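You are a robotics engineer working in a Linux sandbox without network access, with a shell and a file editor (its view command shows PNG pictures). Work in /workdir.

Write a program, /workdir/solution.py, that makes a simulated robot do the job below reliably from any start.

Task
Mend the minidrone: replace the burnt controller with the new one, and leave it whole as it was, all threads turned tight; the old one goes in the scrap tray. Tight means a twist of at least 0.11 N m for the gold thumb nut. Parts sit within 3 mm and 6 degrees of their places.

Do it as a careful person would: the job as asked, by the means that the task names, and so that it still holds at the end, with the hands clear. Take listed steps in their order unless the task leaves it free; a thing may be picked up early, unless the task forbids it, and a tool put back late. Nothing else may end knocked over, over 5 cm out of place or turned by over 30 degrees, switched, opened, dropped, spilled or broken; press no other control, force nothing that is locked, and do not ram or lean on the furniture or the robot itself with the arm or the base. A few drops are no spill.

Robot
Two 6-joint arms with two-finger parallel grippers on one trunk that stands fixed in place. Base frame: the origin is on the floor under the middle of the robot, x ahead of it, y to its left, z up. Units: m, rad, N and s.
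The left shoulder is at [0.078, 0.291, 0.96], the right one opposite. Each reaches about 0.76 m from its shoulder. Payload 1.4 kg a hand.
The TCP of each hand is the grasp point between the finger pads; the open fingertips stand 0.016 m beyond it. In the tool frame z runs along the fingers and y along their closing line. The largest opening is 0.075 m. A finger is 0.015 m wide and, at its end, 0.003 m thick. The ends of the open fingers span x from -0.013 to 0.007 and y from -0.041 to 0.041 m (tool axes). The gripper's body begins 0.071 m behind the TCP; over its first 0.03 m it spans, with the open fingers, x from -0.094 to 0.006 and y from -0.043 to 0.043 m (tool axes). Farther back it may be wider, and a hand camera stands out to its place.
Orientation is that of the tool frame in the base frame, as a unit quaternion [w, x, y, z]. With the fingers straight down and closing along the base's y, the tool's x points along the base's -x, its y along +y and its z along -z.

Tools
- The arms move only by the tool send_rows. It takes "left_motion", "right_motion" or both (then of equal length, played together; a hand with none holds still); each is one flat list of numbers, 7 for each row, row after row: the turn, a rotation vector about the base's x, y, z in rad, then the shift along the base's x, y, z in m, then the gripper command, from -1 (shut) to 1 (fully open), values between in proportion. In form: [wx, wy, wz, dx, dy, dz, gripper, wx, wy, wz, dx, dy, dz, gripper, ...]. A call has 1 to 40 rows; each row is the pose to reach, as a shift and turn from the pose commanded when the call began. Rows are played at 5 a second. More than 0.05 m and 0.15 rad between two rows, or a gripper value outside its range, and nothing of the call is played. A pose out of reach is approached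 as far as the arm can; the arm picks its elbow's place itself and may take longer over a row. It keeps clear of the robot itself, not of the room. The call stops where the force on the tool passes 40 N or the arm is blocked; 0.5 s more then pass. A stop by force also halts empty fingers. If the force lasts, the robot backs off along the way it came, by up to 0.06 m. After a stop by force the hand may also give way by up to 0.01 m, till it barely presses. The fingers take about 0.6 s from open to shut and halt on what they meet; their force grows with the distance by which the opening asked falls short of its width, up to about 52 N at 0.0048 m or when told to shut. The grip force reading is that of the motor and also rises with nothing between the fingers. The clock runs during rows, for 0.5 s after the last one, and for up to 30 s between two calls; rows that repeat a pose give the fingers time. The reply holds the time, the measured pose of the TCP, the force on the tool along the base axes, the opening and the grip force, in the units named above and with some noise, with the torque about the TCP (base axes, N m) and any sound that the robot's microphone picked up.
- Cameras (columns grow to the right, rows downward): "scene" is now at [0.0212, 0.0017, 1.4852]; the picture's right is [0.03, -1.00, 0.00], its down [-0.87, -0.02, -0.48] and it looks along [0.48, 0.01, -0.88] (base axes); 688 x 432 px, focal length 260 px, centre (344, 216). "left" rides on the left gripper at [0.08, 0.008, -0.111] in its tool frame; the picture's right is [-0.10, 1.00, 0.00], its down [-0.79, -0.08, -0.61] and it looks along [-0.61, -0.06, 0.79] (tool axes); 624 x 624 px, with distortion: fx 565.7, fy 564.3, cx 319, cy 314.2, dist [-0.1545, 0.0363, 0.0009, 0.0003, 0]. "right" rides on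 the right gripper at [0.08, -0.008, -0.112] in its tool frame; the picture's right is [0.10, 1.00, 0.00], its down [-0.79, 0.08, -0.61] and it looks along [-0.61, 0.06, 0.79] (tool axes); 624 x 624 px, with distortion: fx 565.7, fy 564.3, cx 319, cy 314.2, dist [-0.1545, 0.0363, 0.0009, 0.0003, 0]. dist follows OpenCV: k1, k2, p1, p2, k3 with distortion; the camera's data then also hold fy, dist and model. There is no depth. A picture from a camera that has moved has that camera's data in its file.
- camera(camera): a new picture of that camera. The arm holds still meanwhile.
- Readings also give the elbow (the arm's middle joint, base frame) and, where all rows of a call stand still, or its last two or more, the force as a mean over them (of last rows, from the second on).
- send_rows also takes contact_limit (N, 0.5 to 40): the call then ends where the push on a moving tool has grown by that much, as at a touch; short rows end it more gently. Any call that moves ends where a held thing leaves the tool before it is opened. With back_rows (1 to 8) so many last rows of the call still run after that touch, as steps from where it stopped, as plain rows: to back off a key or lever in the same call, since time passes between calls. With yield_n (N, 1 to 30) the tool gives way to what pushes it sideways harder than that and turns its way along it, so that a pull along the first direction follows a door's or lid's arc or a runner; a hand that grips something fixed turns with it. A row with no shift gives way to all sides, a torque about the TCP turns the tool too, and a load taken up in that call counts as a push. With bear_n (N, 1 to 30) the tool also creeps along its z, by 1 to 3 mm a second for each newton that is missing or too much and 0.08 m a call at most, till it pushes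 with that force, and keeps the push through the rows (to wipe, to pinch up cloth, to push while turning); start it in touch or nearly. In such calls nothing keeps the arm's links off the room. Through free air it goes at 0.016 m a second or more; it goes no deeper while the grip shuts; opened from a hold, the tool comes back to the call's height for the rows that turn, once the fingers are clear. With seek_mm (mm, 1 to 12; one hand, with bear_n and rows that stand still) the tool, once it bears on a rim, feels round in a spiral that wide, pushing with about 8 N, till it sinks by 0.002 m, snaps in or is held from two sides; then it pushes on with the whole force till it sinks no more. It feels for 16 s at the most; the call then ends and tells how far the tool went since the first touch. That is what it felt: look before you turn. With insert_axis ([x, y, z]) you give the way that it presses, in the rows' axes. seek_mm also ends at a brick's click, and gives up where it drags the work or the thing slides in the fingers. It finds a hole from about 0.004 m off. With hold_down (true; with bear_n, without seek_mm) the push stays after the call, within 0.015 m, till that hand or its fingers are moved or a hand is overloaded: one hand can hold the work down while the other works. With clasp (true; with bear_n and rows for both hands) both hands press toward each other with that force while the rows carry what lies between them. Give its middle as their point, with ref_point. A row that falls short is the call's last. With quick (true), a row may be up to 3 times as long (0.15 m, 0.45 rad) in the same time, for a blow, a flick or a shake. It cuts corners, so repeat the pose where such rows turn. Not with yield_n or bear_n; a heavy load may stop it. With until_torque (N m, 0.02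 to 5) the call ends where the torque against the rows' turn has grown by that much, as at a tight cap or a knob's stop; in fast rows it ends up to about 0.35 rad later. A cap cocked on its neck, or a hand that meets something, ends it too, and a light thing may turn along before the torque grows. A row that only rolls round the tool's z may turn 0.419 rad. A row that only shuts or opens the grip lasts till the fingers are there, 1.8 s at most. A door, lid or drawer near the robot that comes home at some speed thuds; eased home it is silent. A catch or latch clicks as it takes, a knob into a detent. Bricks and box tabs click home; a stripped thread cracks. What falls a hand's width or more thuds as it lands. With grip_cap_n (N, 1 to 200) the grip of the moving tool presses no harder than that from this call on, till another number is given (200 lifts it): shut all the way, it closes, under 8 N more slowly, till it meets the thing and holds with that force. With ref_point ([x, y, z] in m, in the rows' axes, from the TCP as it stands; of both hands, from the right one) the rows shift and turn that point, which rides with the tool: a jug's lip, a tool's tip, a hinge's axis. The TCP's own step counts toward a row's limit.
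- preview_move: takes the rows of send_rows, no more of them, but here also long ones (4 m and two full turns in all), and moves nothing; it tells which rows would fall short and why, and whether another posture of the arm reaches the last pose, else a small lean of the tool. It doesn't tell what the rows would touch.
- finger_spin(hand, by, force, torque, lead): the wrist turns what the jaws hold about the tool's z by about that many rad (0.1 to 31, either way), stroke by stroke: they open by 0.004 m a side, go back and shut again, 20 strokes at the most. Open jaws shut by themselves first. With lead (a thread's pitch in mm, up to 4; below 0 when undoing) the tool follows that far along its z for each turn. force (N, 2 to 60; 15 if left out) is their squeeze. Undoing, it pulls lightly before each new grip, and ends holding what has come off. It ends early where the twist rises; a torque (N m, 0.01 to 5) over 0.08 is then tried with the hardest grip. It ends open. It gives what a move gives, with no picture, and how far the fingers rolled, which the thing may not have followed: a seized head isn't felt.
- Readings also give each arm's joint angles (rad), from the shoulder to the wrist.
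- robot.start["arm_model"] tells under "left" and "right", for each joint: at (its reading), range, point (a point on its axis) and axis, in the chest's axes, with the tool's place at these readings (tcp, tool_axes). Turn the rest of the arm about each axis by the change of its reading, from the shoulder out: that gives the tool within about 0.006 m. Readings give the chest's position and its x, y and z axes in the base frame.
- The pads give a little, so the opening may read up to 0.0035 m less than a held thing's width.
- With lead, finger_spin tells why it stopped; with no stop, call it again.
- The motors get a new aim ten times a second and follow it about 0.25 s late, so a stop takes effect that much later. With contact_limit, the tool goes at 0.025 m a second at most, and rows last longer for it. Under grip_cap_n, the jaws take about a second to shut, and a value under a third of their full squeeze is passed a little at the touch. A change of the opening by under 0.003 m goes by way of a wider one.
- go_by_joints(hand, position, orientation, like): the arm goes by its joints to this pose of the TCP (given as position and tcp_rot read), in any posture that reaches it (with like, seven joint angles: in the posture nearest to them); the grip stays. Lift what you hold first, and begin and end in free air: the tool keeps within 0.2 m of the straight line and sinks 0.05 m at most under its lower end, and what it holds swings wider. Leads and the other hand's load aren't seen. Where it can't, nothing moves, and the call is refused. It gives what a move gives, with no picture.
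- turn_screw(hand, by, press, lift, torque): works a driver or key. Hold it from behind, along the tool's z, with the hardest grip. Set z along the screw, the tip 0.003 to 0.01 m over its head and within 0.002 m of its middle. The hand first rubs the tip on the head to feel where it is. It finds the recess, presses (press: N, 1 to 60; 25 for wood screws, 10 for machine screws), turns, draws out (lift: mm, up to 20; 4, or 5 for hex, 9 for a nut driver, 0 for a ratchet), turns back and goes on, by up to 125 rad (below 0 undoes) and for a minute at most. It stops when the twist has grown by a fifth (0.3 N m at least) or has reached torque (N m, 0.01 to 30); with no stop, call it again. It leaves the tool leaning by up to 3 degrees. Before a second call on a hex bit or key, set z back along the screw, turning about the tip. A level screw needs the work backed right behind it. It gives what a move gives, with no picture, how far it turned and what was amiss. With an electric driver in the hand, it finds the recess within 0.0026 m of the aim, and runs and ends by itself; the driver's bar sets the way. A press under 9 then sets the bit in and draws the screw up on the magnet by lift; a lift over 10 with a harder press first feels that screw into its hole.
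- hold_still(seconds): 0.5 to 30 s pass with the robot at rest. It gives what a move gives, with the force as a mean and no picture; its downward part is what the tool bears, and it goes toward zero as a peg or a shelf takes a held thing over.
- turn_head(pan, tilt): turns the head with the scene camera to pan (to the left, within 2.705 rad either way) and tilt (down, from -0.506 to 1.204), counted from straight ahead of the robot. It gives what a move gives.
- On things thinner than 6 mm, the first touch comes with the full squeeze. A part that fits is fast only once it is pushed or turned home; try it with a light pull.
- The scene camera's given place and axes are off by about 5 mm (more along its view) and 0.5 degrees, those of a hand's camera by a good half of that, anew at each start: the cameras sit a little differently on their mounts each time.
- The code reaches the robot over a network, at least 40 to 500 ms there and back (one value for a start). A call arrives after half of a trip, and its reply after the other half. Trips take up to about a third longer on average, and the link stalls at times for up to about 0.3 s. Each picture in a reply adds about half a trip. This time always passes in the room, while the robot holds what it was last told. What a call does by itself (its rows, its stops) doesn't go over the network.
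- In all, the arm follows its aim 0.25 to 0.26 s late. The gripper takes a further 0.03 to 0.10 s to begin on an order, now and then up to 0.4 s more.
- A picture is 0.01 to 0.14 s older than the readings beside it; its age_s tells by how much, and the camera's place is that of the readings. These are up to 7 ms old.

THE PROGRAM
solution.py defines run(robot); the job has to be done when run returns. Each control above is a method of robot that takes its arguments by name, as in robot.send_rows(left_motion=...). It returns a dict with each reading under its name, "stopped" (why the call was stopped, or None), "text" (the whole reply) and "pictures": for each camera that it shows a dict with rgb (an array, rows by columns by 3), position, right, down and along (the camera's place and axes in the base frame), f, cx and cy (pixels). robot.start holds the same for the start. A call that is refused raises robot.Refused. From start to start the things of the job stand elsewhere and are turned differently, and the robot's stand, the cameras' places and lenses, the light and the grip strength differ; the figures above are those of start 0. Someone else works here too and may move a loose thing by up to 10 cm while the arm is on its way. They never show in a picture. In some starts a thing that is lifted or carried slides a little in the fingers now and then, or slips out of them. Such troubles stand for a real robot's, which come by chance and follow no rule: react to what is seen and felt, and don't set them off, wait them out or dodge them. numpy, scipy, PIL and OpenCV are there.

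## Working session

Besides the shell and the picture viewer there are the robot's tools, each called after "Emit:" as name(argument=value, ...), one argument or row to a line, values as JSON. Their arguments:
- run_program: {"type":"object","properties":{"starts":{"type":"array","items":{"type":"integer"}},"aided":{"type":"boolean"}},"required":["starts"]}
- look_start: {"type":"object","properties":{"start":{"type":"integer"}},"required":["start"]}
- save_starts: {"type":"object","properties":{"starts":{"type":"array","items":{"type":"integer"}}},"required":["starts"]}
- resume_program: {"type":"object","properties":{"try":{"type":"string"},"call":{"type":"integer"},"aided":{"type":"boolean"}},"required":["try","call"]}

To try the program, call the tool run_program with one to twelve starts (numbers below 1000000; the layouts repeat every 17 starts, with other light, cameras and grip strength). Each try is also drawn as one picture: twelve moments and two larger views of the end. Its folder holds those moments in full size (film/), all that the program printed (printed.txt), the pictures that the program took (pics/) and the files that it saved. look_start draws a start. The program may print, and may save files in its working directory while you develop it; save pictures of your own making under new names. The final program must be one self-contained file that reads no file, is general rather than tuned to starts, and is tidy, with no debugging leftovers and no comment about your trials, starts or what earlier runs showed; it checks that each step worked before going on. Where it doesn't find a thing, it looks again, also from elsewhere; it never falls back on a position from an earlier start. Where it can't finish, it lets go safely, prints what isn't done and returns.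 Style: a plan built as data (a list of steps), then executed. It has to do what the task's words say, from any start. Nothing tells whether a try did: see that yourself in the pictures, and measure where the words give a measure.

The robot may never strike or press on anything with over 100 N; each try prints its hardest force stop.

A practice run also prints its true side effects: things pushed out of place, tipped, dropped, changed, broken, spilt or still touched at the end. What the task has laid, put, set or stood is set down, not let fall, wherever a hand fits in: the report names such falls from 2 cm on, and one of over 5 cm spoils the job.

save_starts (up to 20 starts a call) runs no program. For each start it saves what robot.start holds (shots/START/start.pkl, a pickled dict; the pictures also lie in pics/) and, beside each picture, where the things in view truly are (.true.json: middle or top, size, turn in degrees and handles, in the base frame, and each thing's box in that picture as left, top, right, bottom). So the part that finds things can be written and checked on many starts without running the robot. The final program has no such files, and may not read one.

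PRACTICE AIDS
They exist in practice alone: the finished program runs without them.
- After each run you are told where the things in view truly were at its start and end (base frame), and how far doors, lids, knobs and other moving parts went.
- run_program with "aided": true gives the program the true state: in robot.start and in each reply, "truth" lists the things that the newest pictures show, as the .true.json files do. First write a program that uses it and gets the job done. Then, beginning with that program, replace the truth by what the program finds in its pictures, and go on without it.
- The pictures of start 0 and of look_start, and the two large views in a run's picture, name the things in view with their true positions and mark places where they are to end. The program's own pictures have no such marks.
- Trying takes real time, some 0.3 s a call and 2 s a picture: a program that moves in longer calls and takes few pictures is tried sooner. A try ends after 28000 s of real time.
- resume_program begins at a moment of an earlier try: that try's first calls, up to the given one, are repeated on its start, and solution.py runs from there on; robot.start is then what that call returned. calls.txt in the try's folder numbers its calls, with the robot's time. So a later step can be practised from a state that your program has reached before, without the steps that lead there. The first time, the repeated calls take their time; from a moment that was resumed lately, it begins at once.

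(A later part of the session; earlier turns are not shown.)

```bash
cd /workdir && sed -n 1,380p src/f_job.py
```

```text
# ------------------------------------------------------------------- the job

TILTS = (.22, .32, .42, .5)
GRIP_FORCE, NUT_FORCE = 25, 30
TIGHT = .2                                                   # N m
LEAD = .00075 / (2 * np.pi)                                  # how far a nut rises for each radian
LOOSE_RISE, THREAD_RISE = .0042, .0048                       # between these heights a nut comes off its thread
SEARCH = (0, 0, .0012, -.0012, .0022, -.0022)                # how far ahead of its seat a part is offered, try by try
PULL = .008                                                  # aimed this much too high, the soft arm pulls lightly


def grasp(kind, yaw, tilt):
    """The tool's pose in a part's frame."""
    height = kind.low + .004 * np.cos(tilt) + .007 * np.sin(tilt)
    return shift(z=height) @ hand_turn(yaw, tilt) @ shift(.0015, 0, -.012)


def gape(kind):
    return kind.width + .015


def footprint(kind):
    """Points that a part covers on the bench."""
    return np.c_[grid((0, 0), 1, .5).reshape(-1, 2) * kind.size, np.zeros(25)]


def fingerprint(kind, G):
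    """Points that the open fingertips cover in the grasp G."""
    return apply(G, [[x, side * (gape(kind) / 2 + .003), .016] for x in (-.007, .007) for side in (-1, 1)])


class Job:
    def __init__(self, robot):
        self.robot = robot
        self.arms = [Arm(robot, side) for side in ('right', 'left')]
        self.jig = Thing('jig', JIG, play=FIXED)
        self.frame = Thing('frame', FRAME, self.jig, play=SEATED)
        self.tray = Thing('scrap tray', TRAY)
        self.things = [self.jig, self.frame, self.tray, Thing('new controller', CONTROLLER, None, shift(z=.0265)),
                       Thing('burnt controller', CONTROLLER, self.frame, shift(z=.0265), SEATED),
                       Thing('flight board', BOARD, self.frame, shift(z=.0355), SEATED),
                       Thing('canopy', CANOPY, self.frame, shift(z=.052), SEATED),
                       Thing('first nut', NUT, self.frame, shift(0, -STUD_Y, .054), THREADED),
                       Thing('second nut', NUT, self.frame, shift(0, STUD_Y, .054), THREADED)]
        self.named = {thing.name: thing for thing in self.things}
        self.bench = None

    # ---- seeing

    def family(self, root, arm=None):
        """A thing on the bench with what it carries, and what the arm holds."""
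        return [root] + [thing for thing in self.things if thing is not root and thing.root in (root, arm)]

    def accept(self, arm, things, fit):
        """Takes over what a fit tells about the things and about the arm."""
        for thing, local, count in zip(things, fit.locals, fit.counts):
            thing.met, thing.shown = count
            if thing.share > .2 and thing is not things[0]:
                thing.local = local
        root, before = things[0], arm.pose
        root.local = root.local if root is self.jig else level(arm.eye @ fit.seen, BENCH)
        arm.anchor(root.pose @ inv(arm.mount @ fit.seen))
        trace_look(self, arm, things, fit, before)

    def picture(self, arm):
        view = arm.picture()
        if arm.gap > WIDE - .001 and len(arm.finger_views) < 4:
            arm.calibrate(view)
        return view

    def look(self, arm, root, span=20):
        """Measures where the hand is with respect to a thing on the bench."""
        view, things = self.picture(arm), self.family(root, arm)
        for span in sorted({span, 90}):
            fit = track(view, things, inv(arm.eye) @ root.pose, arm, span)
            if share_of(things, fit) > root.kind.sure:
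                self.accept(arm, things, fit)
                self.check_hold(arm, view)
                return view
            trace('weak look', span, fit.counts)
        raise Trouble('the %s is not where it was' % root.name)

    def check_course(self, arm):
        """Sets the arm right by the jig, where enough of it is in view."""
        things = self.family(self.jig, arm)
        fit = track(self.picture(arm), things, inv(arm.eye) @ self.jig.pose, arm, 60)
        if share_of(things, fit, 100) > .5:
            self.accept(arm, things, fit)

    def check_hold(self, arm, view, doubt=False):
        """Follows a held part that has slid in the fingers."""
        part = self.held(arm)
        if part and not self.grips(arm, part):
            raise Trouble('the %s has slipped out' % part.name)
        if part and (doubt or part.share < .5):
            local, share = refit(view, arm, part)
            trace('refit', part.name, part.share, share, mm(difference(local, part.local)))
            if share > part.share + (.05 if doubt else .2):
                part.local = local

    def grips(self, arm, part):
        return -.003 < arm.gap - part.kind.width < .0015

    def places_like(self, thing, view, eye, screens, centre, radius):
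        """Places in a picture that have the thing's colour and are not taken by its twin or by the drone."""
        taken = [(other.pose[:2, 3], other.kind.size[0] * 1.2) for other in self.things if other is not thing
                 and (other.kind is thing.kind or other is self.jig) and not isinstance(other.root, Arm)]
        return [place for place in patches(view, eye, screens, thing.kind, centre, radius)
                if all(np.abs(place[:2, 3] - middle).max() > half for middle, half in taken)]

    def glance(self, thing, view):
        """Sets the thing where the head's picture shows it, and tells whether it does so clearly."""
        guesses = []
        for place in self.places_like(thing, view, view.given, [], np.array([.5, 0]), .45):
            fit = recognise(view, self.family(thing), view.given, place)
            guesses.append(place)
            if share_of(self.family(thing), fit) > .5:
                thing.local = standing(view.given, fit.seen)
                return True
        thing.local = guesses[0] if guesses else thing.local
        return False

    def overview(self, pan=0., tilt=1.):
        for arm in self.arms:
            arm.rest()
        self.robot.turn_head(pan=pan, tilt=tilt)
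        return View(self.robot.camera(camera='scene')['pictures']['scene'])

    def viewpoint(self, place, arms, heading=None, aside=0):
        """An arm and a pose from which its camera looks at a place."""
        for tilt in (.2, .35, .5):
            for arm in arms:
                bearing = arm.chain.bearing(place)
                for yaw in [heading] * (heading is not None) + [bearing + turn for turn in (0, .8, -.8, 1.5, -1.5)]:
                    T = shift(*place[:2, 3], TRAVEL + .01) @ spin(yaw + aside) @ shift(-.01 - .2 * tilt) @ hand_turn(0, tilt)
                    if arm.reaches(T):
                        return arm, T
        return None, None

    def haunts(self, thing):
        """Where to look for a thing: where it was last, then round about, then wherever the head sees its colour."""
        last = thing.pose
        yield last
        yield from (shift(.08 * np.cos(angle), .08 * np.sin(angle)) @ last for angle in np.arange(4) * np.pi / 2)
        view = self.overview()
        yield from self.places_like(thing, view, view.given, [], last[:2, 3], .4)

    def spot(self, arm, thing, place):
        """Takes a picture and finds the thing in it. Else gives the place, if any, that is worth a closer look."""
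        view, things, period = self.picture(arm), self.family(thing, arm), thing.kind.period
        spots = self.places_like(thing, view, arm.eye, arm.screens(), place[:2, 3], .15)
        for spot in [None] + spots:
            if spot is None:
                fit = track(view, things, inv(arm.eye) @ thing.pose, arm, 130 if thing is self.jig else 60)
            else:
                fit = recognise(view, things, arm.eye, spot @ spin(yaw_of(thing.pose)), arm)
            share = share_of(things, fit)
            turned = wrap(yaw_of(thing.pose) - yaw_of(arm.eye @ fit.seen))
            turn = spin(np.round(turned / period) * period if period else turned)
            trace('find', thing.name, spot is not None and mm(spot[:2, 3] - place[:2, 3]), round(share, 2), round(turned, 2))
            if share > thing.kind.sure + .05:
                turn = way_round(view, thing.kind, fit.seen) if thing.kind.token else turn
                if turn is not None:
                    self.accept(arm, things, fit._replace(seen=fit.seen @ turn))
                    return True, None
        return False, spots[0] if spots else None

    def find(self, thing, arms=None):
        """Finds a thing on the bench with a hand's camera."""
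        for place in self.haunts(thing):
            for turn in (0, .7, -.7):
                near = sorted(self.arms, key=lambda arm: np.linalg.norm(arm.pose[:2, 3] - place[:2, 3]))
                arm, T = self.viewpoint(place, arms or near, thing.heading, turn)
                if arm is None:
                    break
                if thing is not self.jig:
                    self.meet(arm)
                self.go(arm, T, None if self.held(arm) else WIDE)
                found, place = self.spot(arm, thing, place)
                if found:
                    return arm
                if place is None:
                    break
        raise Trouble('the %s is not to be seen' % thing.name)

    # ---- choosing

    def held(self, arm):
        return next((thing for thing in self.things if thing.base is arm), None)

    def clearance(self, part):
        """A function that gives how far points are from the bench's edge and from all things but the part."""
        free = self.bench.bare.copy()
        for thing in self.things:
            for P in [thing.pose] * (thing.base is None) + [thing.berth]:
                if P is not None and thing is not part:
                    free &= ~self.bench.covered(thing.kind, P, .008 if thing.kind.width else .002)
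        return self.bench.clearance(free)

    def bare_places(self, part):
        """Poses on the bench with room for the part and the fingers, the handiest first."""
        least, here, found = self.clearance(part), part.pose, []
        points = np.r_[footprint(part.kind), fingerprint(part.kind, grasp(part.kind, np.pi / 2, 0))]
        places = self.bench.places[::2, ::2].reshape(-1, 2)
        away = np.linalg.norm(places - (here[:2, 3] + self.jig.pose[:2, 3]) / 2, axis=1)
        for yaw in yaw_of(self.jig.pose) + np.arange(8) * np.pi / 4:
            room = least(places[:, None] + apply(spin(yaw), points)[:, :2])
            cost = away + .025 * abs(wrap(yaw - yaw_of(here))) + 600 * np.maximum(.022 - room, 0) ** 2
            found += [(cost[i], *places[i], yaw) for i in np.nonzero((room > .005) & (away < .3))[0]]
        return [shift(x, y, BENCH) @ spin(yaw) for _, x, y, yaw in sorted(found)]

    def yaws(self, part):
        return np.arange(8) * np.pi / 4 if part.kind is NUT else (np.pi / 2, -np.pi / 2)

    def works(self, arm, T):
        """Whether the arm gets to T from above, with its camera clear of the drone."""
        camera = apply(inv(self.jig.pose) @ T, CAMERA_CHIN)
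        top = .073 if any(thing.kind is NUT and thing.base is self.frame for thing in self.things) else .060
        clear = (np.abs(camera[:, :2]).max(1) > .085) | (camera[:, 2] > top + .007)
        return clear.all() and arm.reaches(T) and arm.reaches(up(T, .045), .4)

    def grasps(self, part, P, arms=None, tilts=TILTS):
        """The arms and grasps that can take the part at P, the best first."""
        least, found = self.clearance(part), []
        for arm in arms or self.arms:
            for tilt in tilts:
                for yaw in self.yaws(part):
                    G = grasp(part.kind, yaw, tilt)
                    cramped = max(0, .01 - least(apply(P, fingerprint(part.kind, G)))) if P[2, 3] < BENCH + .005 else 0
                    if self.works(arm, P @ G):
                        failures = sum(side == arm.side and np.allclose(G, H) for side, H in part.failed_grasps)
                        strain = tilt + .05 * abs(arm.chain.roll(P @ G)) + np.linalg.norm(arm.chain.points[0, :2] - P[:2, 3])
                        found.append((strain + 100 * cramped + .25 * failures, arm, G))
        return [entry[1:] for entry in sorted(found, key=lambda entry: entry[0])]

    def route(self, part, P, goals, *means):
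        """An arm, a grasp and a goal such that the part gets there from P in one go."""
        for arm, G in self.grasps(part, P, *means):
            for goal in goals:
                if self.works(arm, goal @ G):
                    return arm, G, goal
        return None

    def detour(self, part, goals, *means):
        """The route to a place on the bench from which the part gets to one of the goals in one go, or else in two."""
        begins, places = self.grasps(part, part.pose), self.bare_places(part)
        for _ in range(2):
            ends = {(arm, G.tobytes()): (arm, G) for goal in goals[:8] for arm, G in self.grasps(part, goal, *means)}
            goals, means = [], ()
            for place in places:
                if any(self.works(arm, place @ G) for arm, G in ends.values()):
                    goals.append(place)
                    for arm, G in begins:
                        if self.works(arm, place @ G):
                            return arm, G, place
        return None

    def stroke(self, nut):
        """The arm, its tilt, and the least and greatest yaw of the longest turn that it can give a nut on its stud."""
        P, best = level(self.frame.pose @ nut.seat, BENCH + nut.seat[2, 3]), (0,)
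        for arm in self.arms:
            turns = arm.chain.bearing(P) - yaw_of(P) + np.arange(-18, 19) * .1
            for tilt in (.26, .34, .42, .5):
                good = turns[[self.works(arm, P @ grasp(NUT, yaw, tilt)) for yaw in turns]]
                for run in np.split(good, np.nonzero(np.diff(good) > .15)[0] + 1) if len(good) else []:
                    worth = np.ptp(run) - 2 * tilt - np.linalg.norm(arm.chain.points[0, :2] - P[:2, 3]) + 2
                    best = max(best, (worth, arm, tilt, run[0], run[-1]), key=lambda entry: entry[0])
        if not best[0]:
            raise Trouble('no arm can turn the %s' % nut.name)
        trace('stroke', best[1].side, np.round(best[2:], 2))
        return best[1:]

    # ---- handling

    def go(self, arm, T, opening=None):
        for other in self.arms:
            if other is not arm:
                other.rest()
        arm.travel(T, opening)

    def servo(self, arm, root, goal, tolerance, opening=None, tries=5):
        """Comes to rest at goal(), which is measured anew with each look. A hand that has come down low and near
        enough stays there, for what it holds may have caught on."""
        for _ in range(tries):
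            arm.settle(goal(), opening)
            self.look(arm, root)
            miss = difference(arm.pose, goal())
            trace('servo', mm(miss))
            if np.linalg.norm(miss * [1, 1, .2, .02, .02, .03]) < (.0025 if miss[2] < -.003 else tolerance):
                return

    def straddle(self, arm, part, G):
        """Brings the open fingers to both sides of a part, to the grasp G."""
        root, start = part.root, yaw_of(part.pose)

        def goal():
            P = part.pose
            return P @ spin(0 if part.kind.period else start - yaw_of(P)) @ G

        self.meet(arm)
        clear = max(piece.top for piece in part.kind.model) - part.kind.low + (.003 if root is self.jig else .007)
        slack = .0011 + part.kind.low / 4
        self.go(arm, up(goal(), clear + .03), WIDE)
        self.look(arm, root, 60)
        for _ in range(4):
            self.servo(arm, root, lambda: up(goal(), clear), .0018, gape(part.kind))
            if part.share < .2:
                raise Trouble('the %s is not where it was' % part.name)
            arm.lower(goal(), .8 * slack)
            self.look(arm, root)
            miss = difference(arm.pose, goal())
            trace('straddle', mm(miss))
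            if np.linalg.norm(miss[:2]) < .0025 and abs(miss[2]) < slack:
                return
            arm.move(up(arm.pose, clear))
        raise Trouble('the fingers do not get round the %s' % part.name)

    def close(self, arm, part):
        """Shuts the fingers on a part, which centres it between them."""
        local = inv(arm.pose) @ part.pose
        arm.relax(0., grip_cap_n=NUT_FORCE if part.kind is NUT else GRIP_FORCE)
        trace('gap', arm.gap)
        if not self.grips(arm, part):
            raise Trouble('the fingers have not got the %s' % part.name)
        local[1, 3] = 0
        if part.kind is NUT:
            local = local @ spin(heading_of(inv(local)) - np.pi / 2)
        part.base, part.local, part.play = arm, local, UPRIGHT if part.kind is NUT else HELD

    def pick(self, arm, part, G):
        root = part.root
        part.failed_grasps.append((arm.side, G))
        self.straddle(arm, part, G)
        self.close(arm, part)
        part.failed_grasps.clear()
        arm.move(up(arm.pose, part.kind.rise + .008 if root is self.jig else .015))
        if root is self.jig:
            self.look(arm, root)

    def fetch(self, part, goals, *means):
        """Takes a part so that the hand can bring it to one of goals(), by way of the bench if need be."""
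        for _ in range(4):
            if isinstance(part.base, Arm):
                for goal in goals():
                    if self.works(part.base, goal @ inv(part.local)):
                        return goal
                self.put_aside(part)
            if part.base is None:
                self.find(part)
            choices = goals()
            way = self.route(part, part.pose, choices, *means) or self.detour(part, choices, *means)
            if not way:
                raise Trouble('no arm can move the %s' % part.name)
            arm, G, goal = way
            trace('route', part.name, arm.side, mm((inv(self.jig.pose) @ goal)[:3, 3], 0), round(yaw_of(goal), 2), round(heading_of(part.pose @ G), 2))
            self.pick(arm, part, G)
            if any(goal is choice for choice in choices):
                return goal
            self.set_down(part, goal)
        raise Trouble('the %s does not get into a hand' % part.name)

    def put_aside(self, part):
        arm = part.base
        for place in self.bare_places(part):
            if self.works(arm, place @ inv(part.local)):
                return self.set_down(part, place)
        raise Trouble('there is no room for the %s' % part.name)

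    def press(self, arm, goal, deepest):
        """Lowers the hand step by step toward goal and beyond. Tells whether something has come to bear it."""
        heights = [arm.pose[2, 3] - goal[2, 3]]
        for aim in np.arange(heights[0] - .005, -deepest, -.005):
            arm.move(up(goal, aim))
            heights.append(arm.pose[2, 3] - goal[2, 3])
            trace('press', mm(aim), mm(heights[-1]))
            if len(heights) > 2 and heights[-3] - heights[-1] < .004:
                return arm.relax()
        arm.relax()
```

```bash
cd /workdir && sed -n 380,704p src/f_job.py; cat src/z_dev.py
```

```text
        arm.relax()

    def let_go(self, part, base, play):
        arm = part.base
        arm.relax(gape(part.kind))
        part.heading = heading_of(arm.pose)
        part.hand_to(base, play)
        arm.move(up(arm.pose, .03), .008)
        return arm

    def set_down(self, part, place):
        arm, goal = part.base, place @ inv(part.local)
        trace('set down', part.name, mm((inv(self.jig.pose) @ place)[:2, 3], 0), round(yaw_of(place), 2), 'room', mm(self.clearance(part)(apply(place, footprint(part.kind))), 0))
        self.go(arm, up(goal, .045))
        self.check_course(arm)
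        arm.move(up(goal, .02), .008)
        if not self.press(arm, goal, .035) or arm.pose[2, 3] > goal[2, 3] + .006:
            self.bench.bare &= ~self.bench.covered(part.kind, place, 0)
            arm.move(up(goal, .045), .008)
            self.check_hold(arm, self.picture(arm), doubt=True)
            raise Trouble('the %s does not come to lie on the bench' % part.name)
        arm.anchor(up(arm.pose, goal[2, 3] - arm.pose[2, 3]))
        self.let_go(part, None, STANDING if part.kind is NUT else LYING)
        part.local, part.berth = level(part.local, BENCH), None
        self.look(arm, part, 60)

    def rise(self, part):
        return (inv(self.frame.pose @ part.seat) @ part.pose)[2, 3]

    # ---- turning nuts

    def axis(self, nut):
        """The upright pose at a nut, turned as the frame is."""
        return shift(*nut.pose[:3, 3]) @ spin(yaw_of(self.frame.pose))

    def sweep(self, arm, P, G, start, end):
        """Commands that turn the hand from P @ spin(start) @ G to P @ spin(end) @ G."""
        count = int(abs(end - start) / .38) + 3
        speeds = np.minimum(1, .4 * np.minimum(np.arange(count) + 1, count - np.arange(count)))
        path = [arm.aim]
        for yaw in start + (end - start) * np.cumsum(speeds) / speeds.sum():
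            path.append(arm.angles(P @ spin(yaw) @ G, path[-1]))
        return arm.ahead(path[1:])

    def wind(self, arm, nut, G, start, end):
        """One stroke: shuts the fingers, turns, opens them and turns back."""
        P, here = self.axis(nut), arm.command
        arm.bias += .5 * (arm.aim - arm.q)
        there, back = self.sweep(arm, P, G, start, end), self.sweep(arm, P, G, end, start)
        arm.play([here] + there + [there[-1]] * 2 + back, [0.] * (len(there) + 2) + [gape(NUT)] * (len(back) + 1),
                 quick=True, grip_cap_n=NUT_FORCE)
        self.look(arm, self.jig)
        trace('wind', mm(self.rise(nut), 2), mm(difference(arm.pose, nut.pose @ spin(start) @ G)[:3]))
        if np.linalg.norm(difference(arm.pose, self.axis(nut) @ spin(start) @ G)[:3]) > .0045:
            self.straddle(arm, nut, spin(start) @ G)

    def turn_back(self, arm, nut, G, start, end):
        arm.relax(gape(NUT))
        arm.play(self.sweep(arm, self.axis(nut), G, start, end), quick=True)
        self.look(arm, self.jig)

    def comes_off(self, arm, nut, commands):
        """Plays commands that end in a light pull at a gripped nut. Tells whether that lifts it off its stud."""
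        rise, free = self.rise(nut), False
        try:
            arm.play(commands, quick=True)
            self.frame.play = LOOSE
            self.look(arm, self.jig)
            free = self.rise(nut) > rise + .0024
            trace('pulled', mm(rise), mm(self.rise(nut)), mm(self.frame.local[:3, 3]))
        finally:
            self.frame.play = SEATED
            if not free:
                self.frame.local = self.frame.seat
                nut.base, nut.local, nut.play = self.frame, up(nut.seat, THREAD_RISE), THREADED
        return free

    def catch_thread(self, nut):
        """Sets a nut on its stud and gives it a short turn, until it holds against a light pull."""
        arm, tilt, _, start = nut.stroke
        self.fetch(nut, lambda: [self.frame.pose @ nut.seat @ spin(start - yaw) for yaw in self.yaws(nut)], [arm], [tilt])
        nut.local, end = nut.local @ spin(heading_of(inv(nut.local)) - start), start - .8
        for ahead in SEARCH:
            excess = self.offer(nut, ahead) - NUT.rise
            P, G = self.axis(nut), spin(-start) @ inv(nut.local)
            turn = self.sweep(arm, up(P, -.005), G, start, end)
            if not self.comes_off(arm, nut, turn + arm.ahead(arm.line(up(P, PULL) @ spin(end) @ G, .004))):
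                arm.move(P @ spin(end) @ G)
                return self.turn_back(arm, nut, grasp(NUT, 0, tilt), end, start)
            if abs(excess) < .003:                           # it stood on the stud's tip, which gauges its depth
                ray = apply(nut.pose, [0, 0, NUT.height]) - arm.eye[:3, 3]
                nut.local, nut.play = inv(arm.pose) @ shift(*-ray * excess / ray[2]) @ nut.pose, GAUGED
        raise Trouble('the %s does not catch its thread' % nut.name)

    def tighten(self, arm, nut, G, start, end, force):
        """Turns a nut in short steps. Tells whether the wrist has come to trail as it does at a tight one."""
        def turn_to(yaw):
            arm.move(P @ spin(yaw) @ G, .03)
            return arm.command[5] - arm.q[5]

        P, yaw, torque = self.axis(nut), start - .25, 0
        idle = turn_to(yaw)
        arm.play([arm.command] * 3, 0., grip_cap_n=force)
        while yaw > end + .25:
            yaw -= .25 if torque < TIGHT / 2 else .12
            torque = abs(turn_to(yaw) - idle) * WRIST_STIFFNESS
            trace('twist', round(torque, 2))
            if torque > TIGHT:
                arm.relax(gape(NUT))
                return True
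        self.turn_back(arm, nut, G, yaw, start)
        return False

    # ---- the steps of the plan

    def survey(self):
        for pan, tilt in ((0., 1.), (.4, .9), (-.4, .9)):
            view = self.overview(pan, tilt)
            if self.glance(self.jig, view):
                break
        else:
            raise Trouble('the drone is not to be seen')
        loose = [self.tray, self.named['new controller']]
        for thing in loose:
            thing.local = self.jig.pose
            self.glance(thing, view)
        self.bench = BenchMap(view, self.jig, loose)

    def meet(self, arm):
        """Lets an arm see the drone from above before it first goes near it."""
        if not arm.anchors:
            self.find(self.jig, [arm])

    def make_room(self, part):
        """Keeps a place on the bench for a part, so that those set aside earlier do not take it."""
        places = self.bare_places(part)
        if part.base is None:
            ends = self.grasps(part, self.frame.pose @ part.seat)
            arms = list(dict(self.grasps(part, part.pose)))
            part.berth = next((place for place in places if any(self.works(arm, place @ G) for arm, G in ends)
                               and self.grasps(part, place, arms)), None)
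        else:
            way = self.route(part, part.pose, places)
            part.berth = way and way[2]

    def unscrew(self, nut):
        if nut.base is not self.frame:
            return
        arm, tilt, start, end = nut.stroke = self.stroke(nut)
        G = grasp(NUT, 0, tilt)
        self.straddle(arm, nut, spin(start) @ G)
        for _ in range(int(60 / (end - start))):
            if self.rise(nut) < LOOSE_RISE:
                self.wind(arm, nut, G, start, end)
                continue
            P = self.axis(nut)
            self.close(arm, nut)
            lift = arm.ahead(arm.line(up(P, PULL) @ spin(start) @ G, .004))
            if self.comes_off(arm, nut, lift + self.sweep(arm, up(P, PULL), G, start, end)):
                arm.move(up(arm.pose, .012))
                return self.look(arm, self.jig)
            arm.move(P @ spin(end) @ G)
            self.turn_back(arm, nut, G, end, start)
        raise Trouble('the %s does not come off' % nut.name)

    def set_aside(self, part):
        if part.base is not None:
            self.set_down(part, self.fetch(part, lambda: self.bare_places(part)))

    def read_arrow(self, board):
        """The flight board's arrow tells which way round the boards sit in the frame."""
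        arms = sorted(self.arms, key=lambda arm: -np.linalg.norm(arm.pose[:2, 3] - arm.home[:2, 3]))
        for aside in (0, .7, -.7):
            arm, T = self.viewpoint(board.pose, arms, heading_of(arms[0].pose), aside)
            self.go(arm, T, WIDE)
            view = self.look(arm, self.jig, 60)
            turn = way_round(view, BOARD, inv(arm.eye) @ board.pose)
            if turn is not None:
                board.local = board.seat = board.seat @ turn
                old, new = self.named['burnt controller'], self.named['new controller']
                old.local = old.seat = new.seat = level(board.seat, old.seat[2, 3])
                return
        raise Trouble('the arrow on the %s is not to be seen' % board.name)

    def in_tray(self, part):
        return (np.abs((inv(self.tray.pose) @ part.pose)[:3, 3]) < (.045, .03, .02)).all()

    def scrap(self, part):
        if not isinstance(part.base, Arm):
            self.find(self.tray)
        if part.base is None and self.find(part) and self.in_tray(part):
            return part.hand_to(self.tray, LOOSE)
        turns = [spin(eighth * np.pi / 4) for eighth in (2, 6, 0, 4, 1, 3, 5, 7)]
        goal = self.fetch(part, lambda: [self.tray.pose @ shift(z=.004) @ turn for turn in turns])
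        arm, inside = part.base, inv(self.tray.pose) @ goal
        self.go(arm, up(goal @ inv(part.local), .07))
        self.look(arm, self.tray, 90)
        goal = self.tray.pose @ inside @ inv(part.local)
        arm.move(up(goal, .015), .012)
        self.press(arm, goal, .025)
        self.let_go(part, self.tray, LOOSE)
        self.look(arm, self.tray, 60)
        trace('in the tray', mm(part.local[:3, 3]), part.share)
        if part.share < .2 or not self.in_tray(part):
            self.lose(part)
            raise Trouble('the %s is not seen to lie in the tray' % part.name)

    def offer(self, part, ahead):
        """Lowers a held part over its pins or studs. Gives how far above its seat it has come to rest."""
        arm = part.base

        def goal():
            T = self.frame.pose @ part.seat @ inv(part.local)
            return shift(*spin(heading_of(T))[:3, 0] * ahead) @ T

        self.go(arm, up(goal(), part.kind.rise + .025))
        self.check_hold(arm, self.look(arm, self.jig, 60), doubt=ahead != 0 and part.kind is not NUT)
        self.servo(arm, self.jig, lambda: up(goal(), part.kind.rise + .004), .0007, tries=6)
        self.press(arm, goal(), .008)
        self.look(arm, self.jig)
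        trace('offered', mm((inv(self.frame.pose @ part.seat) @ part.pose)[:3, 3]))
        return self.rise(part)

    def fit(self, part):
        self.fetch(part, lambda: [self.frame.pose @ part.seat])
        for ahead in SEARCH:
            if self.offer(part, ahead) < .0025:
                arm = self.let_go(part, self.frame, LOOSE)
                self.look(arm, self.jig)
                miss = difference(part.local, part.seat)
                trace('seated', mm(miss), part.share)
                if part.share < .2 or np.linalg.norm(miss[:3]) > .002 or np.linalg.norm(miss[3:]) > .06:
                    raise Trouble('the %s does not sit right' % part.name)
                part.play = SEATED
                return
            part.base.move(up(part.base.pose, part.kind.rise + .008 - self.rise(part)))
        raise Trouble('the %s does not go home' % part.name)

    def screw_on(self, nut):
        arm, tilt, end, start = nut.stroke
        G = grasp(NUT, 0, tilt)
        if nut.base is self.frame:
            self.straddle(arm, nut, spin(start) @ G)
        else:
            self.catch_thread(nut)
        for _ in range(int(50 / (start - end))):
            if self.rise(nut) > LEAD * (start - end) + .0003:
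                self.wind(arm, nut, G, start, end)
        for force in NUT_FORCE + np.linspace(0, 15, int(10 / (start - end)) + 3):
            if self.tighten(arm, nut, G, start, end, force):
                self.look(arm, self.jig)
                trace('tight', mm(self.rise(nut), 2), nut.share); trace_truth(self, 'nut')
                if nut.share > .3 and self.rise(nut) < .001:
                    return arm.move(up(arm.pose, .03), .008)
                break
        raise Trouble('the %s is not down and tight' % nut.name)

    def withdraw(self):
        for arm in self.arms:
            arm.rest()

    # ---- carrying out the plan

    def lose(self, part):
        """Takes a part to be on the bench, somewhere near where it was."""
        part.hand_to(None, STANDING if part.kind is NUT else LYING)
        part.local = level(part.local, BENCH)

    def recover(self):
        """After a mishap: notes what has been lost, frees the empty hands and lifts them clear."""
        for arm in self.arms:
            part = self.held(arm)
            if part and not self.grips(arm, part):
                self.lose(part)
            if arm.pose[2, 3] < TRAVEL:
                arm.relax(None if self.held(arm) else min(WIDE, max(arm.opening, arm.gap + .012)))
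                arm.move(raised(arm.pose), .01)

    def attempt(self, action, *things):
        try:
            action(*things)
            return True
        except (Trouble, self.robot.Refused) as trouble:
            print('Trouble: %s.' % trouble)
            trace_trouble(self, trouble)
            return False

    def carry_out(self, plan):
        """Takes the steps in turn, each again after a mishap. Gives those that are not done."""
        for index, (action, *names) in enumerate(plan):
            trace_step(self, action, *names)
            for _ in range(5):
                if self.attempt(getattr(self, action), *(self.named[name] for name in names)):
                    break
                self.attempt(self.recover)
            else:
                return plan[index:]
        return []

    def give_up(self):
        for part in filter(None, map(self.held, self.arms)):
            self.attempt(self.put_aside, part)
        self.attempt(self.recover)
        self.attempt(self.withdraw)


PLAN = [('survey',), ('make_room', 'new controller'), ('make_room', 'canopy'), ('make_room', 'flight board'),
        ('unscrew', 'first nut'), ('set_aside', 'first nut'),
        ('unscrew', 'second nut'), ('set_aside', 'second nut'),
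        ('set_aside', 'canopy'),
        ('read_arrow', 'flight board'), ('set_aside', 'flight board'),
        ('scrap', 'burnt controller'),
        ('fit', 'new controller'), ('fit', 'flight board'), ('fit', 'canopy'),
        ('screw_on', 'first nut'), ('screw_on', 'second nut'),
        ('withdraw',)]


def run(robot):
    job = Job(robot)
    undone = job.carry_out(PLAN)
    if undone:
        job.give_up()
        print('Not done: %s.' % '; '.join(' '.join(step).replace('_', ' ') for step in undone))
    else:
        print('The minidrone is mended.')


# ------------------------------------------------------------- dev harness
import pickle, traceback, time, base64, zlib
np.set_printoptions(precision=4, suppress=True, linewidth=200)
LOG = []; SPY = None; RESUME = None; TEXT = []
def note(kind, **kw):
    LOG.append(dict(kind=kind, **kw))
def mm(x, d=1): return np.round(np.asarray(x) * 1000, d)
def trace(*a):
    TEXT.append('%5.1f n=%d ' % (SPY.t, SPY.n) + ' '.join(str(round(float(x), 3)) if isinstance(x, (float, np.floating)) else str(x) for x in a))
class Stop(BaseException): pass
def trace_stop(job):
    note('step', n=SPY.n, state=snapshot(job)); raise Stop()
def trace_play(a): note('play', n=SPY.n, side=a.side, aim=a.aim.copy(), q=a.q.copy(), command=a.command.copy(), bias=a.bias.copy())
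def trace_truth(job, *names):
    if SPY.truth: trace('   truth', [(t['name'][:6], mm(np.array(t['centre']) - SPY.origin, 0).tolist(), t['yaw'], t['tilt']) for t in SPY.truth if 'centre' in t and any(n in t['name'] for n in names)])
def trace_look(job, arm, things, fit, before):
    eye = things[0].pose @ inv(fit.seen)
    trace('   look', things[0].name, ' '.join('%s:%d/%d' % (t.name[:3], t.met, t.shown) for t in things), 'jump', mm(difference(eye @ inv(arm.mount), before)[:3]))
    note('look', n=SPY.n, side=arm.side, eye=eye, mount=arm.mount, gap=arm.gap, tag=job.step, q=arm.q, offsets=arm.offsets, poses={t.name: t.pose for t in things}, counts={t.name: (t.met, t.shown) for t in things}, state=snapshot(job), seen=fit.seen)
class Spy:
    def __init__(s, robot):
        s.r = robot; s.start = robot.start; s.Refused = robot.Refused; s.n = 0; s.truth = robot.start.get('truth'); s.t = 0
    @property
    def origin(s):
        c = [t for t in s.start['truth'] if t['name'] == 'minidrone frame'] or [t for t in s.truth if t['name'] == 'minidrone frame']
        return np.r_[c[0]['centre'][:2], BENCH] if c else np.zeros(3)
    def __getattr__(s, name):
        f = getattr(s.r, name)
        def call(**kw):
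            s.n += 1
            o = f(**kw)
            if o.get('truth'): s.truth = o['truth']
            s.t = o.get('time_s', s.t)
            small = {k: v for k, v in o.items() if k != 'pictures'}
            small['pictures'] = {c: {k: v for k, v in p.items() if k != 'rgb'} for c, p in (o.get('pictures') or {}).items()}
            note('call', n=s.n, name=name, kw=kw, o=small)
            if o.get('stopped'): trace('STOPPED', o['stopped'])
            for line in o.get('text', '').split('\n'):
                if 'sound' in line or 'heard' in line: trace('SOUND', line)
            return o
        return call
PLAYS = 'GAUGED UPRIGHT STANDING FIXED SEATED THREADED LYING HELD LOOSE GRIPPED'.split()
def snapshot(job):
    nm = lambda b: None if b is None else b.side if isinstance(b, Arm) else b.name
    plain = lambda o, skip: {k: v for k, v in o.__dict__.items() if k not in skip}
    return pickle.loads(pickle.dumps(dict(index=job.index,
        arms={a.side: dict(plain(a, ('robot', 'chain', 'finger_views')), finger_views=[None] * len(a.finger_views)) for a in job.arms},
        things=[dict(plain(t, ('kind',)), stroke=t.stroke and (t.stroke[0].side, *t.stroke[1:]), base=nm(t.base), play=([p for p in PLAYS if globals().get(p) is t.play] or [t.play])[0]) for t in job.things])))
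def restore(job, S, bench):
    by = dict(job.named); by.update({a.side: a for a in job.arms}); by[None] = None
    for h, d in S['arms'].items():
        by[h].__dict__.update(d); by[h].finger_views = [None] * 4 if d['finger_views'] else []
    for d in S['things']:
        t = by[d['name']]; t.__dict__.update(d); t.base = by[d['base']]; t.stroke = d['stroke'] and (by[d['stroke'][0]], *d['stroke'][1:]); t.play = globals()[d['play']] if isinstance(d['play'], str) else d['play']
    job.bench = BenchMap.__new__(BenchMap); job.bench.__dict__.update(bench)
def run(robot):
    global SPY
    SPY = spy = Spy(robot); job = None
    try:
        first = 0
        if RESUME:
            st, S, bench, spy.n = pickle.loads(zlib.decompress(base64.b64decode(RESUME)))
            for p in st['pictures'].values(): p['rgb'] = np.zeros((8, 8, 3))
            spy.start = st
        job = Job(spy)
        if RESUME:
            restore(job, S, bench); first = job.index = S['index']
        (globals().get('experiment') or dev_plan)(job, first)
    except Stop:
        pass
    except Exception:
        trace("FAIL", " < ".join("%s:%d" % (f.name, f.lineno) for f in traceback.extract_tb(__import__("sys").exc_info()[2])[:1:-1]), traceback.format_exc().strip().split("\n")[-1])
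    finally:
        st = {k: v for k, v in spy.start.items() if k != 'pictures'}
        st['pictures'] = {c: {k: v for k, v in p.items() if k != 'rgb'} for c, p in (spy.start.get('pictures') or {}).items()}
        st['bench'] = job and job.bench and job.bench.__dict__
        pickle.dump((st, LOG), open('log.pkl', 'wb')); open('trace.txt', 'w').write('\n'.join(TEXT) + '\n')
def trace_step(job, *step):
    job.step = step; job.index = PLAN.index(step)
    trace('=====', *step); note('step', n=SPY.n, state=snapshot(job))
TROUBLES = [0]; MOST_TROUBLES = 6
def trace_trouble(job, trouble):
    trace('TROUBLE', trouble, " < ".join("%s:%d" % (f.name, f.lineno) for f in traceback.extract_tb(trouble.__traceback__)[:0:-1])); trace_truth(job, *[n.split()[-1] for n in job.step[1:]])
    note('step', n=SPY.n, state=snapshot(job)); TROUBLES[0] += 1
    if TROUBLES[0] > MOST_TROUBLES: raise Stop()
def dev_plan(job, first):
    undone = job.carry_out(PLAN[first:])
    if undone: job.give_up()
    trace('UNDONE' if undone else 'MENDED', undone[:1]); print(TEXT[-1])
```

Emit:
run_program(
  starts=[0,2,4,5,6,7,8,12],
  aided=true,
)

```text
start 0: the program ran to its end; ended at 737 s after 280 calls; force stops 0; side effects: none; picture: runs/029_start0/film.png
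truly, at the start (base frame, m): new controller middle [0.442, -0.155, 0.784], turned -41.0 degrees; purple flight board middle [0.484, 0.06, 0.82], turned -90.0 degrees; canopy plate middle [0.484, 0.06, 0.842], turned -90.0 degrees; gold thumb nut middle [0.484, 0.102, 0.844], turned -90.0 degrees; gold thumb nut middle [0.484, 0.018, 0.844], turned -90.0 degrees; burnt controller middle [0.484, 0.064, 0.811], turned -90.0 degrees; scrap tray top [0.471, 0.232, 0.784], turned 90.0 degrees; scrap tray middle [0.471, 0.232, 0.794], turned -90.0 degrees; minidrone frame middle [0.484, 0.06, 0.815], turned -90.0 degrees
truly, at the end (base frame, m): new controller middle [0.485, 0.063, 0.811], turned -90.0 degrees; purple flight board middle [0.649, 0.172, 0.784], turned 2.0 degrees; canopy plate middle [0.382, -0.084, 0.79], turned -90.0 degrees; gold thumb nut middle [0.376, 0.169, 0.789], turned -113.0 degrees; gold thumb nut middle [0.607, 0.094, 0.789], turned -88.0 degrees; burnt controller middle [0.467, 0.234, 0.788], turned 0.0 degrees; scrap tray top [0.471, 0.232, 0.784], turned 90.0 degrees; scrap tray middle [0.471, 0.232, 0.794], turned -90.0 degrees; minidrone frame middle [0.484, 0.06, 0.815], turned -90.0 degrees; capacitor middle [0.671, -0.351, 0.79], turned -170.0 degrees
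truly, parts that move: transmitter model wheel turns from 0 (shut) to 360 (open) degrees: -0 at the start, -0 to -0 on the way, -0 at the end; beeper switch turns from -16 (shut) to 16 (open) degrees: -16 at the start, -16 to -16 on the way, -16 at the end
Trouble: the flight board is not where it was.
Trouble: no arm can move the flight board.
Trouble: no arm can move the flight board.
Trouble: no arm can move the flight board.
Trouble: no arm can move the flight board.
736.5 n=280 UNDONE [('fit', 'flight board')]

start 2: the program ran to its end; ended at 1034 s after 503 calls; force stops 0; side effects: none; picture: runs/029_start2/film.png
truly, at the start (base frame, m): new controller middle [0.35, -0.294, 0.784], turned -52.0 degrees; purple flight board middle [0.434, -0.04, 0.82], turned -90.0 degrees; canopy plate middle [0.434, -0.04, 0.842], turned -90.0 degrees; gold thumb nut middle [0.434, 0.002, 0.844], turned -90.0 degrees; gold thumb nut middle [0.434, -0.082, 0.844], turned -90.0 degrees; burnt controller middle [0.434, -0.036, 0.811], turned -90.0 degrees; scrap tray top [0.421, 0.132, 0.784], turned 90.0 degrees; minidrone frame middle [0.434, -0.04, 0.815], turned -90.0 degrees; scrap tray middle [0.421, 0.132, 0.794], turned -90.0 degrees; orange left-turning propeller middle [0.626, -0.2, 0.783], turned -171.0 degrees
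truly, at the end (base frame, m): new controller middle [0.435, -0.036, 0.811], turned -90.0 degrees; purple flight board middle [0.435, -0.04, 0.82], turned -91.0 degrees; canopy plate middle [0.434, -0.039, 0.842], turned -90.0 degrees; gold thumb nut middle [0.434, 0.002, 0.844], turned -38.0 degrees; gold thumb nut middle [0.434, -0.082, 0.844], turned -59.0 degrees; burnt controller middle [0.425, 0.132, 0.788], turned 0.0 degrees; scrap tray top [0.421, 0.132, 0.784], turned 90.0 degrees; scrap tray middle [0.421, 0.132, 0.794], turned -90.0 degrees; capacitor middle [0.621, -0.451, 0.79], turned -170.0 degrees; orange right-turning propeller middle [0.611, -0.342, 0.783], turned -134.0 degrees; minidrone frame middle [0.434, -0.04, 0.815], turned -91.0 degrees; spare battery connector middle [0.663, -0.453, 0.784], turned 131.0 degrees
truly, parts that move: arm switch turns from -16 (shut) to 16 (open) degrees: -16 at the start, -16 to -16 on the way, -16 at the end; transmitter model wheel turns from 0 (shut) to 360 (open) degrees: -0 at the start, -0 to -0 on the way, -0 at the end
1034.3 n=503 MENDED []

start 4: the program ran to its end; ended at 1258 s after 606 calls; force stops 0; side effects: none; picture: runs/029_start4/film.png
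truly, at the start (base frame, m): new controller middle [0.502, -0.144, 0.784], turned -99.0 degrees; purple flight board middle [0.534, 0.11, 0.82], turned -90.0 degrees; canopy plate middle [0.534, 0.11, 0.842], turned -90.0 degrees; gold thumb nut middle [0.534, 0.152, 0.844], turned -90.0 degrees; gold thumb nut middle [0.534, 0.068, 0.844], turned -90.0 degrees; burnt controller middle [0.534, 0.114, 0.811], turned -90.0 degrees; minidrone frame middle [0.534, 0.11, 0.815], turned -90.0 degrees; scrap tray middle [0.521, 0.282, 0.794], turned -90.0 degrees; orange right-turning propeller middle [0.711, -0.192, 0.783], turned -134.0 degrees; spare battery connector middle [0.763, -0.303, 0.784], turned 131.0 degrees; battery lead middle [0.776, -0.361, 0.79]; battery lead middle [0.783, -0.361, 0.79]; purple battery plug middle [0.789, -0.301, 0.784], turned 96.0 degrees; purple flight battery middle [0.77, -0.445, 0.795], turned -92.0 degrees; orange left-turning propeller middle [0.726, -0.05, 0.783], turned -171.0 degrees
truly, at the end (base frame, m): new controller middle [0.534, 0.114, 0.811], turned -91.0 degrees; purple flight board middle [0.534, 0.11, 0.82], turned -91.0 degrees; canopy plate middle [0.534, 0.11, 0.842], turned -91.0 degrees; gold thumb nut middle [0.534, 0.152, 0.844], turned 102.0 degrees; gold thumb nut middle [0.534, 0.068, 0.844], turned -84.0 degrees; burnt controller middle [0.534, 0.284, 0.788], turned 1.0 degrees; scrap tray top [0.531, 0.283, 0.784], turned 90.0 degrees; scrap tray middle [0.531, 0.283, 0.794], turned -90.0 degrees; minidrone frame middle [0.534, 0.11, 0.815], turned -90.0 degrees
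truly, parts that move: beeper switch turns from -16 (shut) to 16 (open) degrees: -16 at the start, -16 to -16 on the way, -16 at the end; roll stick turns from 0 (shut) to 22 (open) degrees: -0 at the start, -0 to -0 on the way, -0 at the end; transmitter model wheel turns from 0 (shut) to 360 (open) degrees: -0 at the start, -0 to -0 on the way, -0 at the end
Trouble: the flight board is not where it was.
1258.2 n=606 MENDED []

start 5: the program ran to its end; ended at 820 s after 338 calls; force stops 0; side effects: none; picture: runs/029_start5/film.png
truly, at the start (base frame, m): new controller middle [0.426, -0.171, 0.784], turned 45.0 degrees; purple flight board middle [0.434, 0.01, 0.82], turned -90.0 degrees; canopy plate middle [0.434, 0.01, 0.842], turned -90.0 degrees; gold thumb nut middle [0.434, 0.052, 0.844], turned -90.0 degrees; gold thumb nut middle [0.434, -0.032, 0.844], turned -90.0 degrees; burnt controller middle [0.434, 0.014, 0.811], turned -90.0 degrees; scrap tray top [0.421, 0.182, 0.784], turned 90.0 degrees; minidrone frame middle [0.434, 0.01, 0.815], turned -90.0 degrees; scrap tray middle [0.421, 0.182, 0.794], turned -90.0 degrees; capacitor middle [0.621, -0.401, 0.79], turned -170.0 degrees
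truly, at the end (base frame, m): new controller middle [0.433, 0.013, 0.811], turned -90.0 degrees; purple flight board middle [0.434, 0.009, 0.82], turned -90.0 degrees; canopy plate middle [0.58, 0.151, 0.79], turned -87.0 degrees; gold thumb nut middle [0.541, 0.075, 0.789], turned -101.0 degrees; gold thumb nut middle [0.488, -0.103, 0.789], turned -115.0 degrees; burnt controller middle [0.422, 0.182, 0.788], turned 0.0 degrees; scrap tray top [0.421, 0.182, 0.784], turned 90.0 degrees; scrap tray middle [0.421, 0.182, 0.794], turned -90.0 degrees; capacitor middle [0.621, -0.401, 0.79], turned -170.0 degrees; orange right-turning propeller middle [0.611, -0.292, 0.783], turned -134.0 degrees; battery lead middle [0.676, -0.461, 0.79]; battery lead middle [0.683, -0.461, 0.79]; purple battery plug middle [0.689, -0.401, 0.784], turned 96.0 degrees; purple flight battery middle [0.67, -0.545, 0.795], turned -92.0 degrees
truly, parts that move: beeper switch turns from -16 (shut) to 16 (open) degrees: -16 at the start, -16 to -16 on the way, -16 at the end; transmitter model wheel turns from 0 (shut) to 360 (open) degrees: -0 at the start, -0 to -0 on the way, -0 at the end
Trouble: the canopy is not where it was.
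Trouble: no arm can move the canopy.
Trouble: no arm can move the canopy.
Trouble: no arm can move the canopy.
Trouble: no arm can move the canopy.
819.7 n=338 UNDONE [('fit', 'canopy')]

start 6: the program ran to its end; ended at 1052 s after 553 calls; force stops 0; side effects: none; picture: runs/029_start6/film.png
truly, at the start (base frame, m): new controller middle [0.542, -0.291, 0.784], turned -11.0 degrees; purple flight board middle [0.484, -0.09, 0.82], turned -90.0 degrees; canopy plate middle [0.484, -0.09, 0.842], turned -90.0 degrees; gold thumb nut middle [0.484, -0.048, 0.844], turned -90.0 degrees; gold thumb nut middle [0.484, -0.132, 0.844], turned -90.0 degrees; burnt controller middle [0.484, -0.086, 0.811], turned -90.0 degrees; scrap tray top [0.471, 0.082, 0.784], turned 90.0 degrees; scrap tray middle [0.471, 0.082, 0.794], turned -90.0 degrees; minidrone frame middle [0.484, -0.09, 0.815], turned -90.0 degrees
truly, at the end (base frame, m): new controller middle [0.484, -0.085, 0.811], turned -91.0 degrees; purple flight board middle [0.484, -0.089, 0.82], turned -91.0 degrees; canopy plate middle [0.484, -0.09, 0.842], turned -90.0 degrees; gold thumb nut middle [0.484, -0.048, 0.844], turned -68.0 degrees; gold thumb nut middle [0.484, -0.132, 0.844], turned 140.0 degrees; burnt controller middle [0.473, 0.085, 0.788], turned -180.0 degrees; scrap tray top [0.471, 0.082, 0.784], turned 90.0 degrees; minidrone frame middle [0.484, -0.09, 0.815], turned -90.0 degrees; scrap tray middle [0.471, 0.082, 0.794], turned -90.0 degrees; orange right-turning propeller middle [0.661, -0.392, 0.783], turned -134.0 degrees
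truly, parts that move: arm switch turns from -16 (shut) to 16 (open) degrees: -16 at the start, -16 to -16 on the way, -16 at the end
Trouble: the canopy is not where it was.
1051.6 n=553 MENDED []

start 7: the program ran to its end; ended at 1108 s after 500 calls; force stops 0; side effects: none; picture: runs/029_start7/film.png
truly, at the start (base frame, m): new controller middle [0.391, -0.143, 0.784], turned 51.0 degrees; purple flight board middle [0.384, 0.01, 0.82], turned -90.0 degrees; canopy plate middle [0.384, 0.01, 0.842], turned -90.0 degrees; gold thumb nut middle [0.384, 0.052, 0.844], turned -90.0 degrees; gold thumb nut middle [0.384, -0.032, 0.844], turned -90.0 degrees; burnt controller middle [0.384, 0.014, 0.811], turned -90.0 degrees; scrap tray top [0.371, 0.182, 0.784], turned 90.0 degrees; minidrone frame middle [0.384, 0.01, 0.815], turned -90.0 degrees; scrap tray middle [0.371, 0.182, 0.794], turned -90.0 degrees; orange left-turning propeller middle [0.576, -0.15, 0.783], turned -171.0 degrees; orange right-turning propeller middle [0.561, -0.292, 0.783], turned -134.0 degrees
truly, at the end (base frame, m): new controller middle [0.384, 0.014, 0.811], turned -92.0 degrees; purple flight board middle [0.383, 0.01, 0.82], turned -91.0 degrees; canopy plate middle [0.384, 0.01, 0.842], turned -91.0 degrees; gold thumb nut middle [0.384, 0.052, 0.844], turned -52.0 degrees; gold thumb nut middle [0.384, -0.032, 0.844], turned 31.0 degrees; burnt controller middle [0.365, 0.184, 0.788], turned 0.0 degrees; scrap tray top [0.371, 0.182, 0.784], turned 90.0 degrees; scrap tray middle [0.371, 0.182, 0.794], turned -90.0 degrees; capacitor middle [0.571, -0.401, 0.79], turned -170.0 degrees; orange right-turning propeller middle [0.561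, -0.292, 0.783], turned -134.0 degrees; spare battery connector middle [0.613, -0.403, 0.784], turned 131.0 degrees; battery lead middle [0.626, -0.461, 0.79]; battery lead middle [0.633, -0.461, 0.79]; purple battery plug middle [0.639, -0.401, 0.784], turned 96.0 degrees; purple flight battery middle [0.62, -0.545, 0.795], turned -92.0 degrees; purple standoff middle [0.655, -0.404, 0.783], turned 90.0 degrees
truly, parts that move: transmitter model wheel turns from 0 (shut) to 360 (open) degrees: -0 at the start, -0 to -0 on the way, -0 at the end
Trouble: the canopy does not come to lie on the bench.
Trouble: the arm stopped: stopped in row 6 (left hand): the held thing left the tool; the commanded pose is now the measured one.
1107.6 n=500 MENDED []

start 8: the program ran to its end; ended at 979 s after 470 calls; force stops 0; side effects: none; picture: runs/029_start8/film.png
truly, at the start (base frame, m): new controller middle [0.363, -0.08, 0.784], turned 68.0 degrees; purple flight board middle [0.434, 0.11, 0.82], turned -90.0 degrees; canopy plate middle [0.434, 0.11, 0.842], turned -90.0 degrees; gold thumb nut middle [0.434, 0.152, 0.844], turned -90.0 degrees; gold thumb nut middle [0.434, 0.068, 0.844], turned -90.0 degrees; burnt controller middle [0.434, 0.114, 0.811], turned -90.0 degrees; scrap tray top [0.421, 0.282, 0.784], turned 90.0 degrees; capacitor middle [0.621, -0.301, 0.79], turned -170.0 degrees; scrap tray middle [0.421, 0.282, 0.794], turned -90.0 degrees; orange right-turning propeller middle [0.611, -0.192, 0.783], turned -134.0 degrees; minidrone frame middle [0.434, 0.11, 0.815], turned -90.0 degrees; spare battery connector middle [0.663, -0.303, 0.784], turned 131.0 degrees; battery lead middle [0.676, -0.361, 0.79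]; battery lead middle [0.683, -0.361, 0.79]; purple battery plug middle [0.689, -0.301, 0.784], turned 96.0 degrees; purple flight battery middle [0.67, -0.445, 0.795], turned -92.0 degrees
truly, at the end (base frame, m): new controller middle [0.434, 0.114, 0.811], turned -89.0 degrees; purple flight board middle [0.433, 0.11, 0.82], turned -90.0 degrees; canopy plate middle [0.434, 0.11, 0.842], turned -91.0 degrees; gold thumb nut middle [0.434, 0.152, 0.844], turned 19.0 degrees; gold thumb nut middle [0.434, 0.068, 0.844], turned -1.0 degrees; burnt controller middle [0.423, 0.281, 0.788], turned 0.0 degrees; scrap tray top [0.421, 0.282, 0.784], turned 90.0 degrees; scrap tray middle [0.421, 0.282, 0.794], turned -90.0 degrees; minidrone frame middle [0.434, 0.11, 0.815], turned -90.0 degrees; capacitor middle [0.621, -0.301, 0.79], turned -170.0 degrees; purple flight battery middle [0.67, -0.445, 0.795], turned -92.0 degrees; battery lead middle [0.676, -0.361, 0.79]; spare battery connector middle [0.663, -0.303, 0.784], turned 131.0 degrees
truly, parts that move: transmitter model wheel turns from 0 (shut) to 360 (open) degrees: -0 at the start, -0 to -0 on the way, -0 at the end; beeper switch turns from -16 (shut) to 16 (open) degrees: -16 at the start, -16 to -16 on the way, -16 at the end
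979.0 n=470 MENDED []

start 12: the program ran to its end; ended at 860 s after 445 calls; force stops 0; side effects: none; picture: runs/029_start12/film.png
truly, at the start (base frame, m): new controller middle [0.404, -0.184, 0.784], turned -82.0 degrees; purple flight board middle [0.384, 0.06, 0.82], turned -90.0 degrees; canopy plate middle [0.384, 0.06, 0.842], turned -90.0 degrees; gold thumb nut middle [0.384, 0.102, 0.844], turned -90.0 degrees; gold thumb nut middle [0.384, 0.018, 0.844], turned -90.0 degrees; burnt controller middle [0.384, 0.064, 0.811], turned -90.0 degrees; scrap tray top [0.371, 0.232, 0.784], turned 90.0 degrees; scrap tray middle [0.371, 0.232, 0.794], turned -90.0 degrees; minidrone frame middle [0.384, 0.06, 0.815], turned -90.0 degrees; orange left-turning propeller middle [0.576, -0.1, 0.783], turned -171.0 degrees; orange right-turning propeller middle [0.561, -0.242, 0.783], turned -134.0 degrees
truly, at the end (base frame, m): new controller middle [0.384, 0.064, 0.811], turned -90.0 degrees; purple flight board middle [0.384, 0.06, 0.82], turned -90.0 degrees; canopy plate middle [0.384, 0.059, 0.842], turned -90.0 degrees; gold thumb nut middle [0.384, 0.102, 0.844], turned 1.0 degrees; gold thumb nut middle [0.384, 0.018, 0.844], turned -60.0 degrees; burnt controller middle [0.369, 0.234, 0.788], turned 0.0 degrees; scrap tray top [0.371, 0.232, 0.784], turned 90.0 degrees; scrap tray middle [0.371, 0.232, 0.794], turned -90.0 degrees; capacitor middle [0.571, -0.351, 0.79], turned -170.0 degrees; orange right-turning propeller middle [0.561, -0.242, 0.783], turned -134.0 degrees; spare battery connector middle [0.613, -0.353, 0.784], turned 131.0 degrees; battery lead middle [0.626, -0.411, 0.79]; minidrone frame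 middle [0.384, 0.06, 0.815], turned -91.0 degrees; purple flight battery middle [0.62, -0.495, 0.795], turned -92.0 degrees; battery lead middle [0.633, -0.411, 0.79]; purple battery plug middle [0.639, -0.351, 0.784], turned 96.0 degrees
truly, parts that move: beeper switch turns from -16 (shut) to 16 (open) degrees: -16 at the start, -16 to -16 on the way, -16 at the end; transmitter model wheel turns from 0 (shut) to 360 (open) degrees: -0 at the start, -0 to -0 on the way, -0 at the end
859.5 n=445 MENDED []
```

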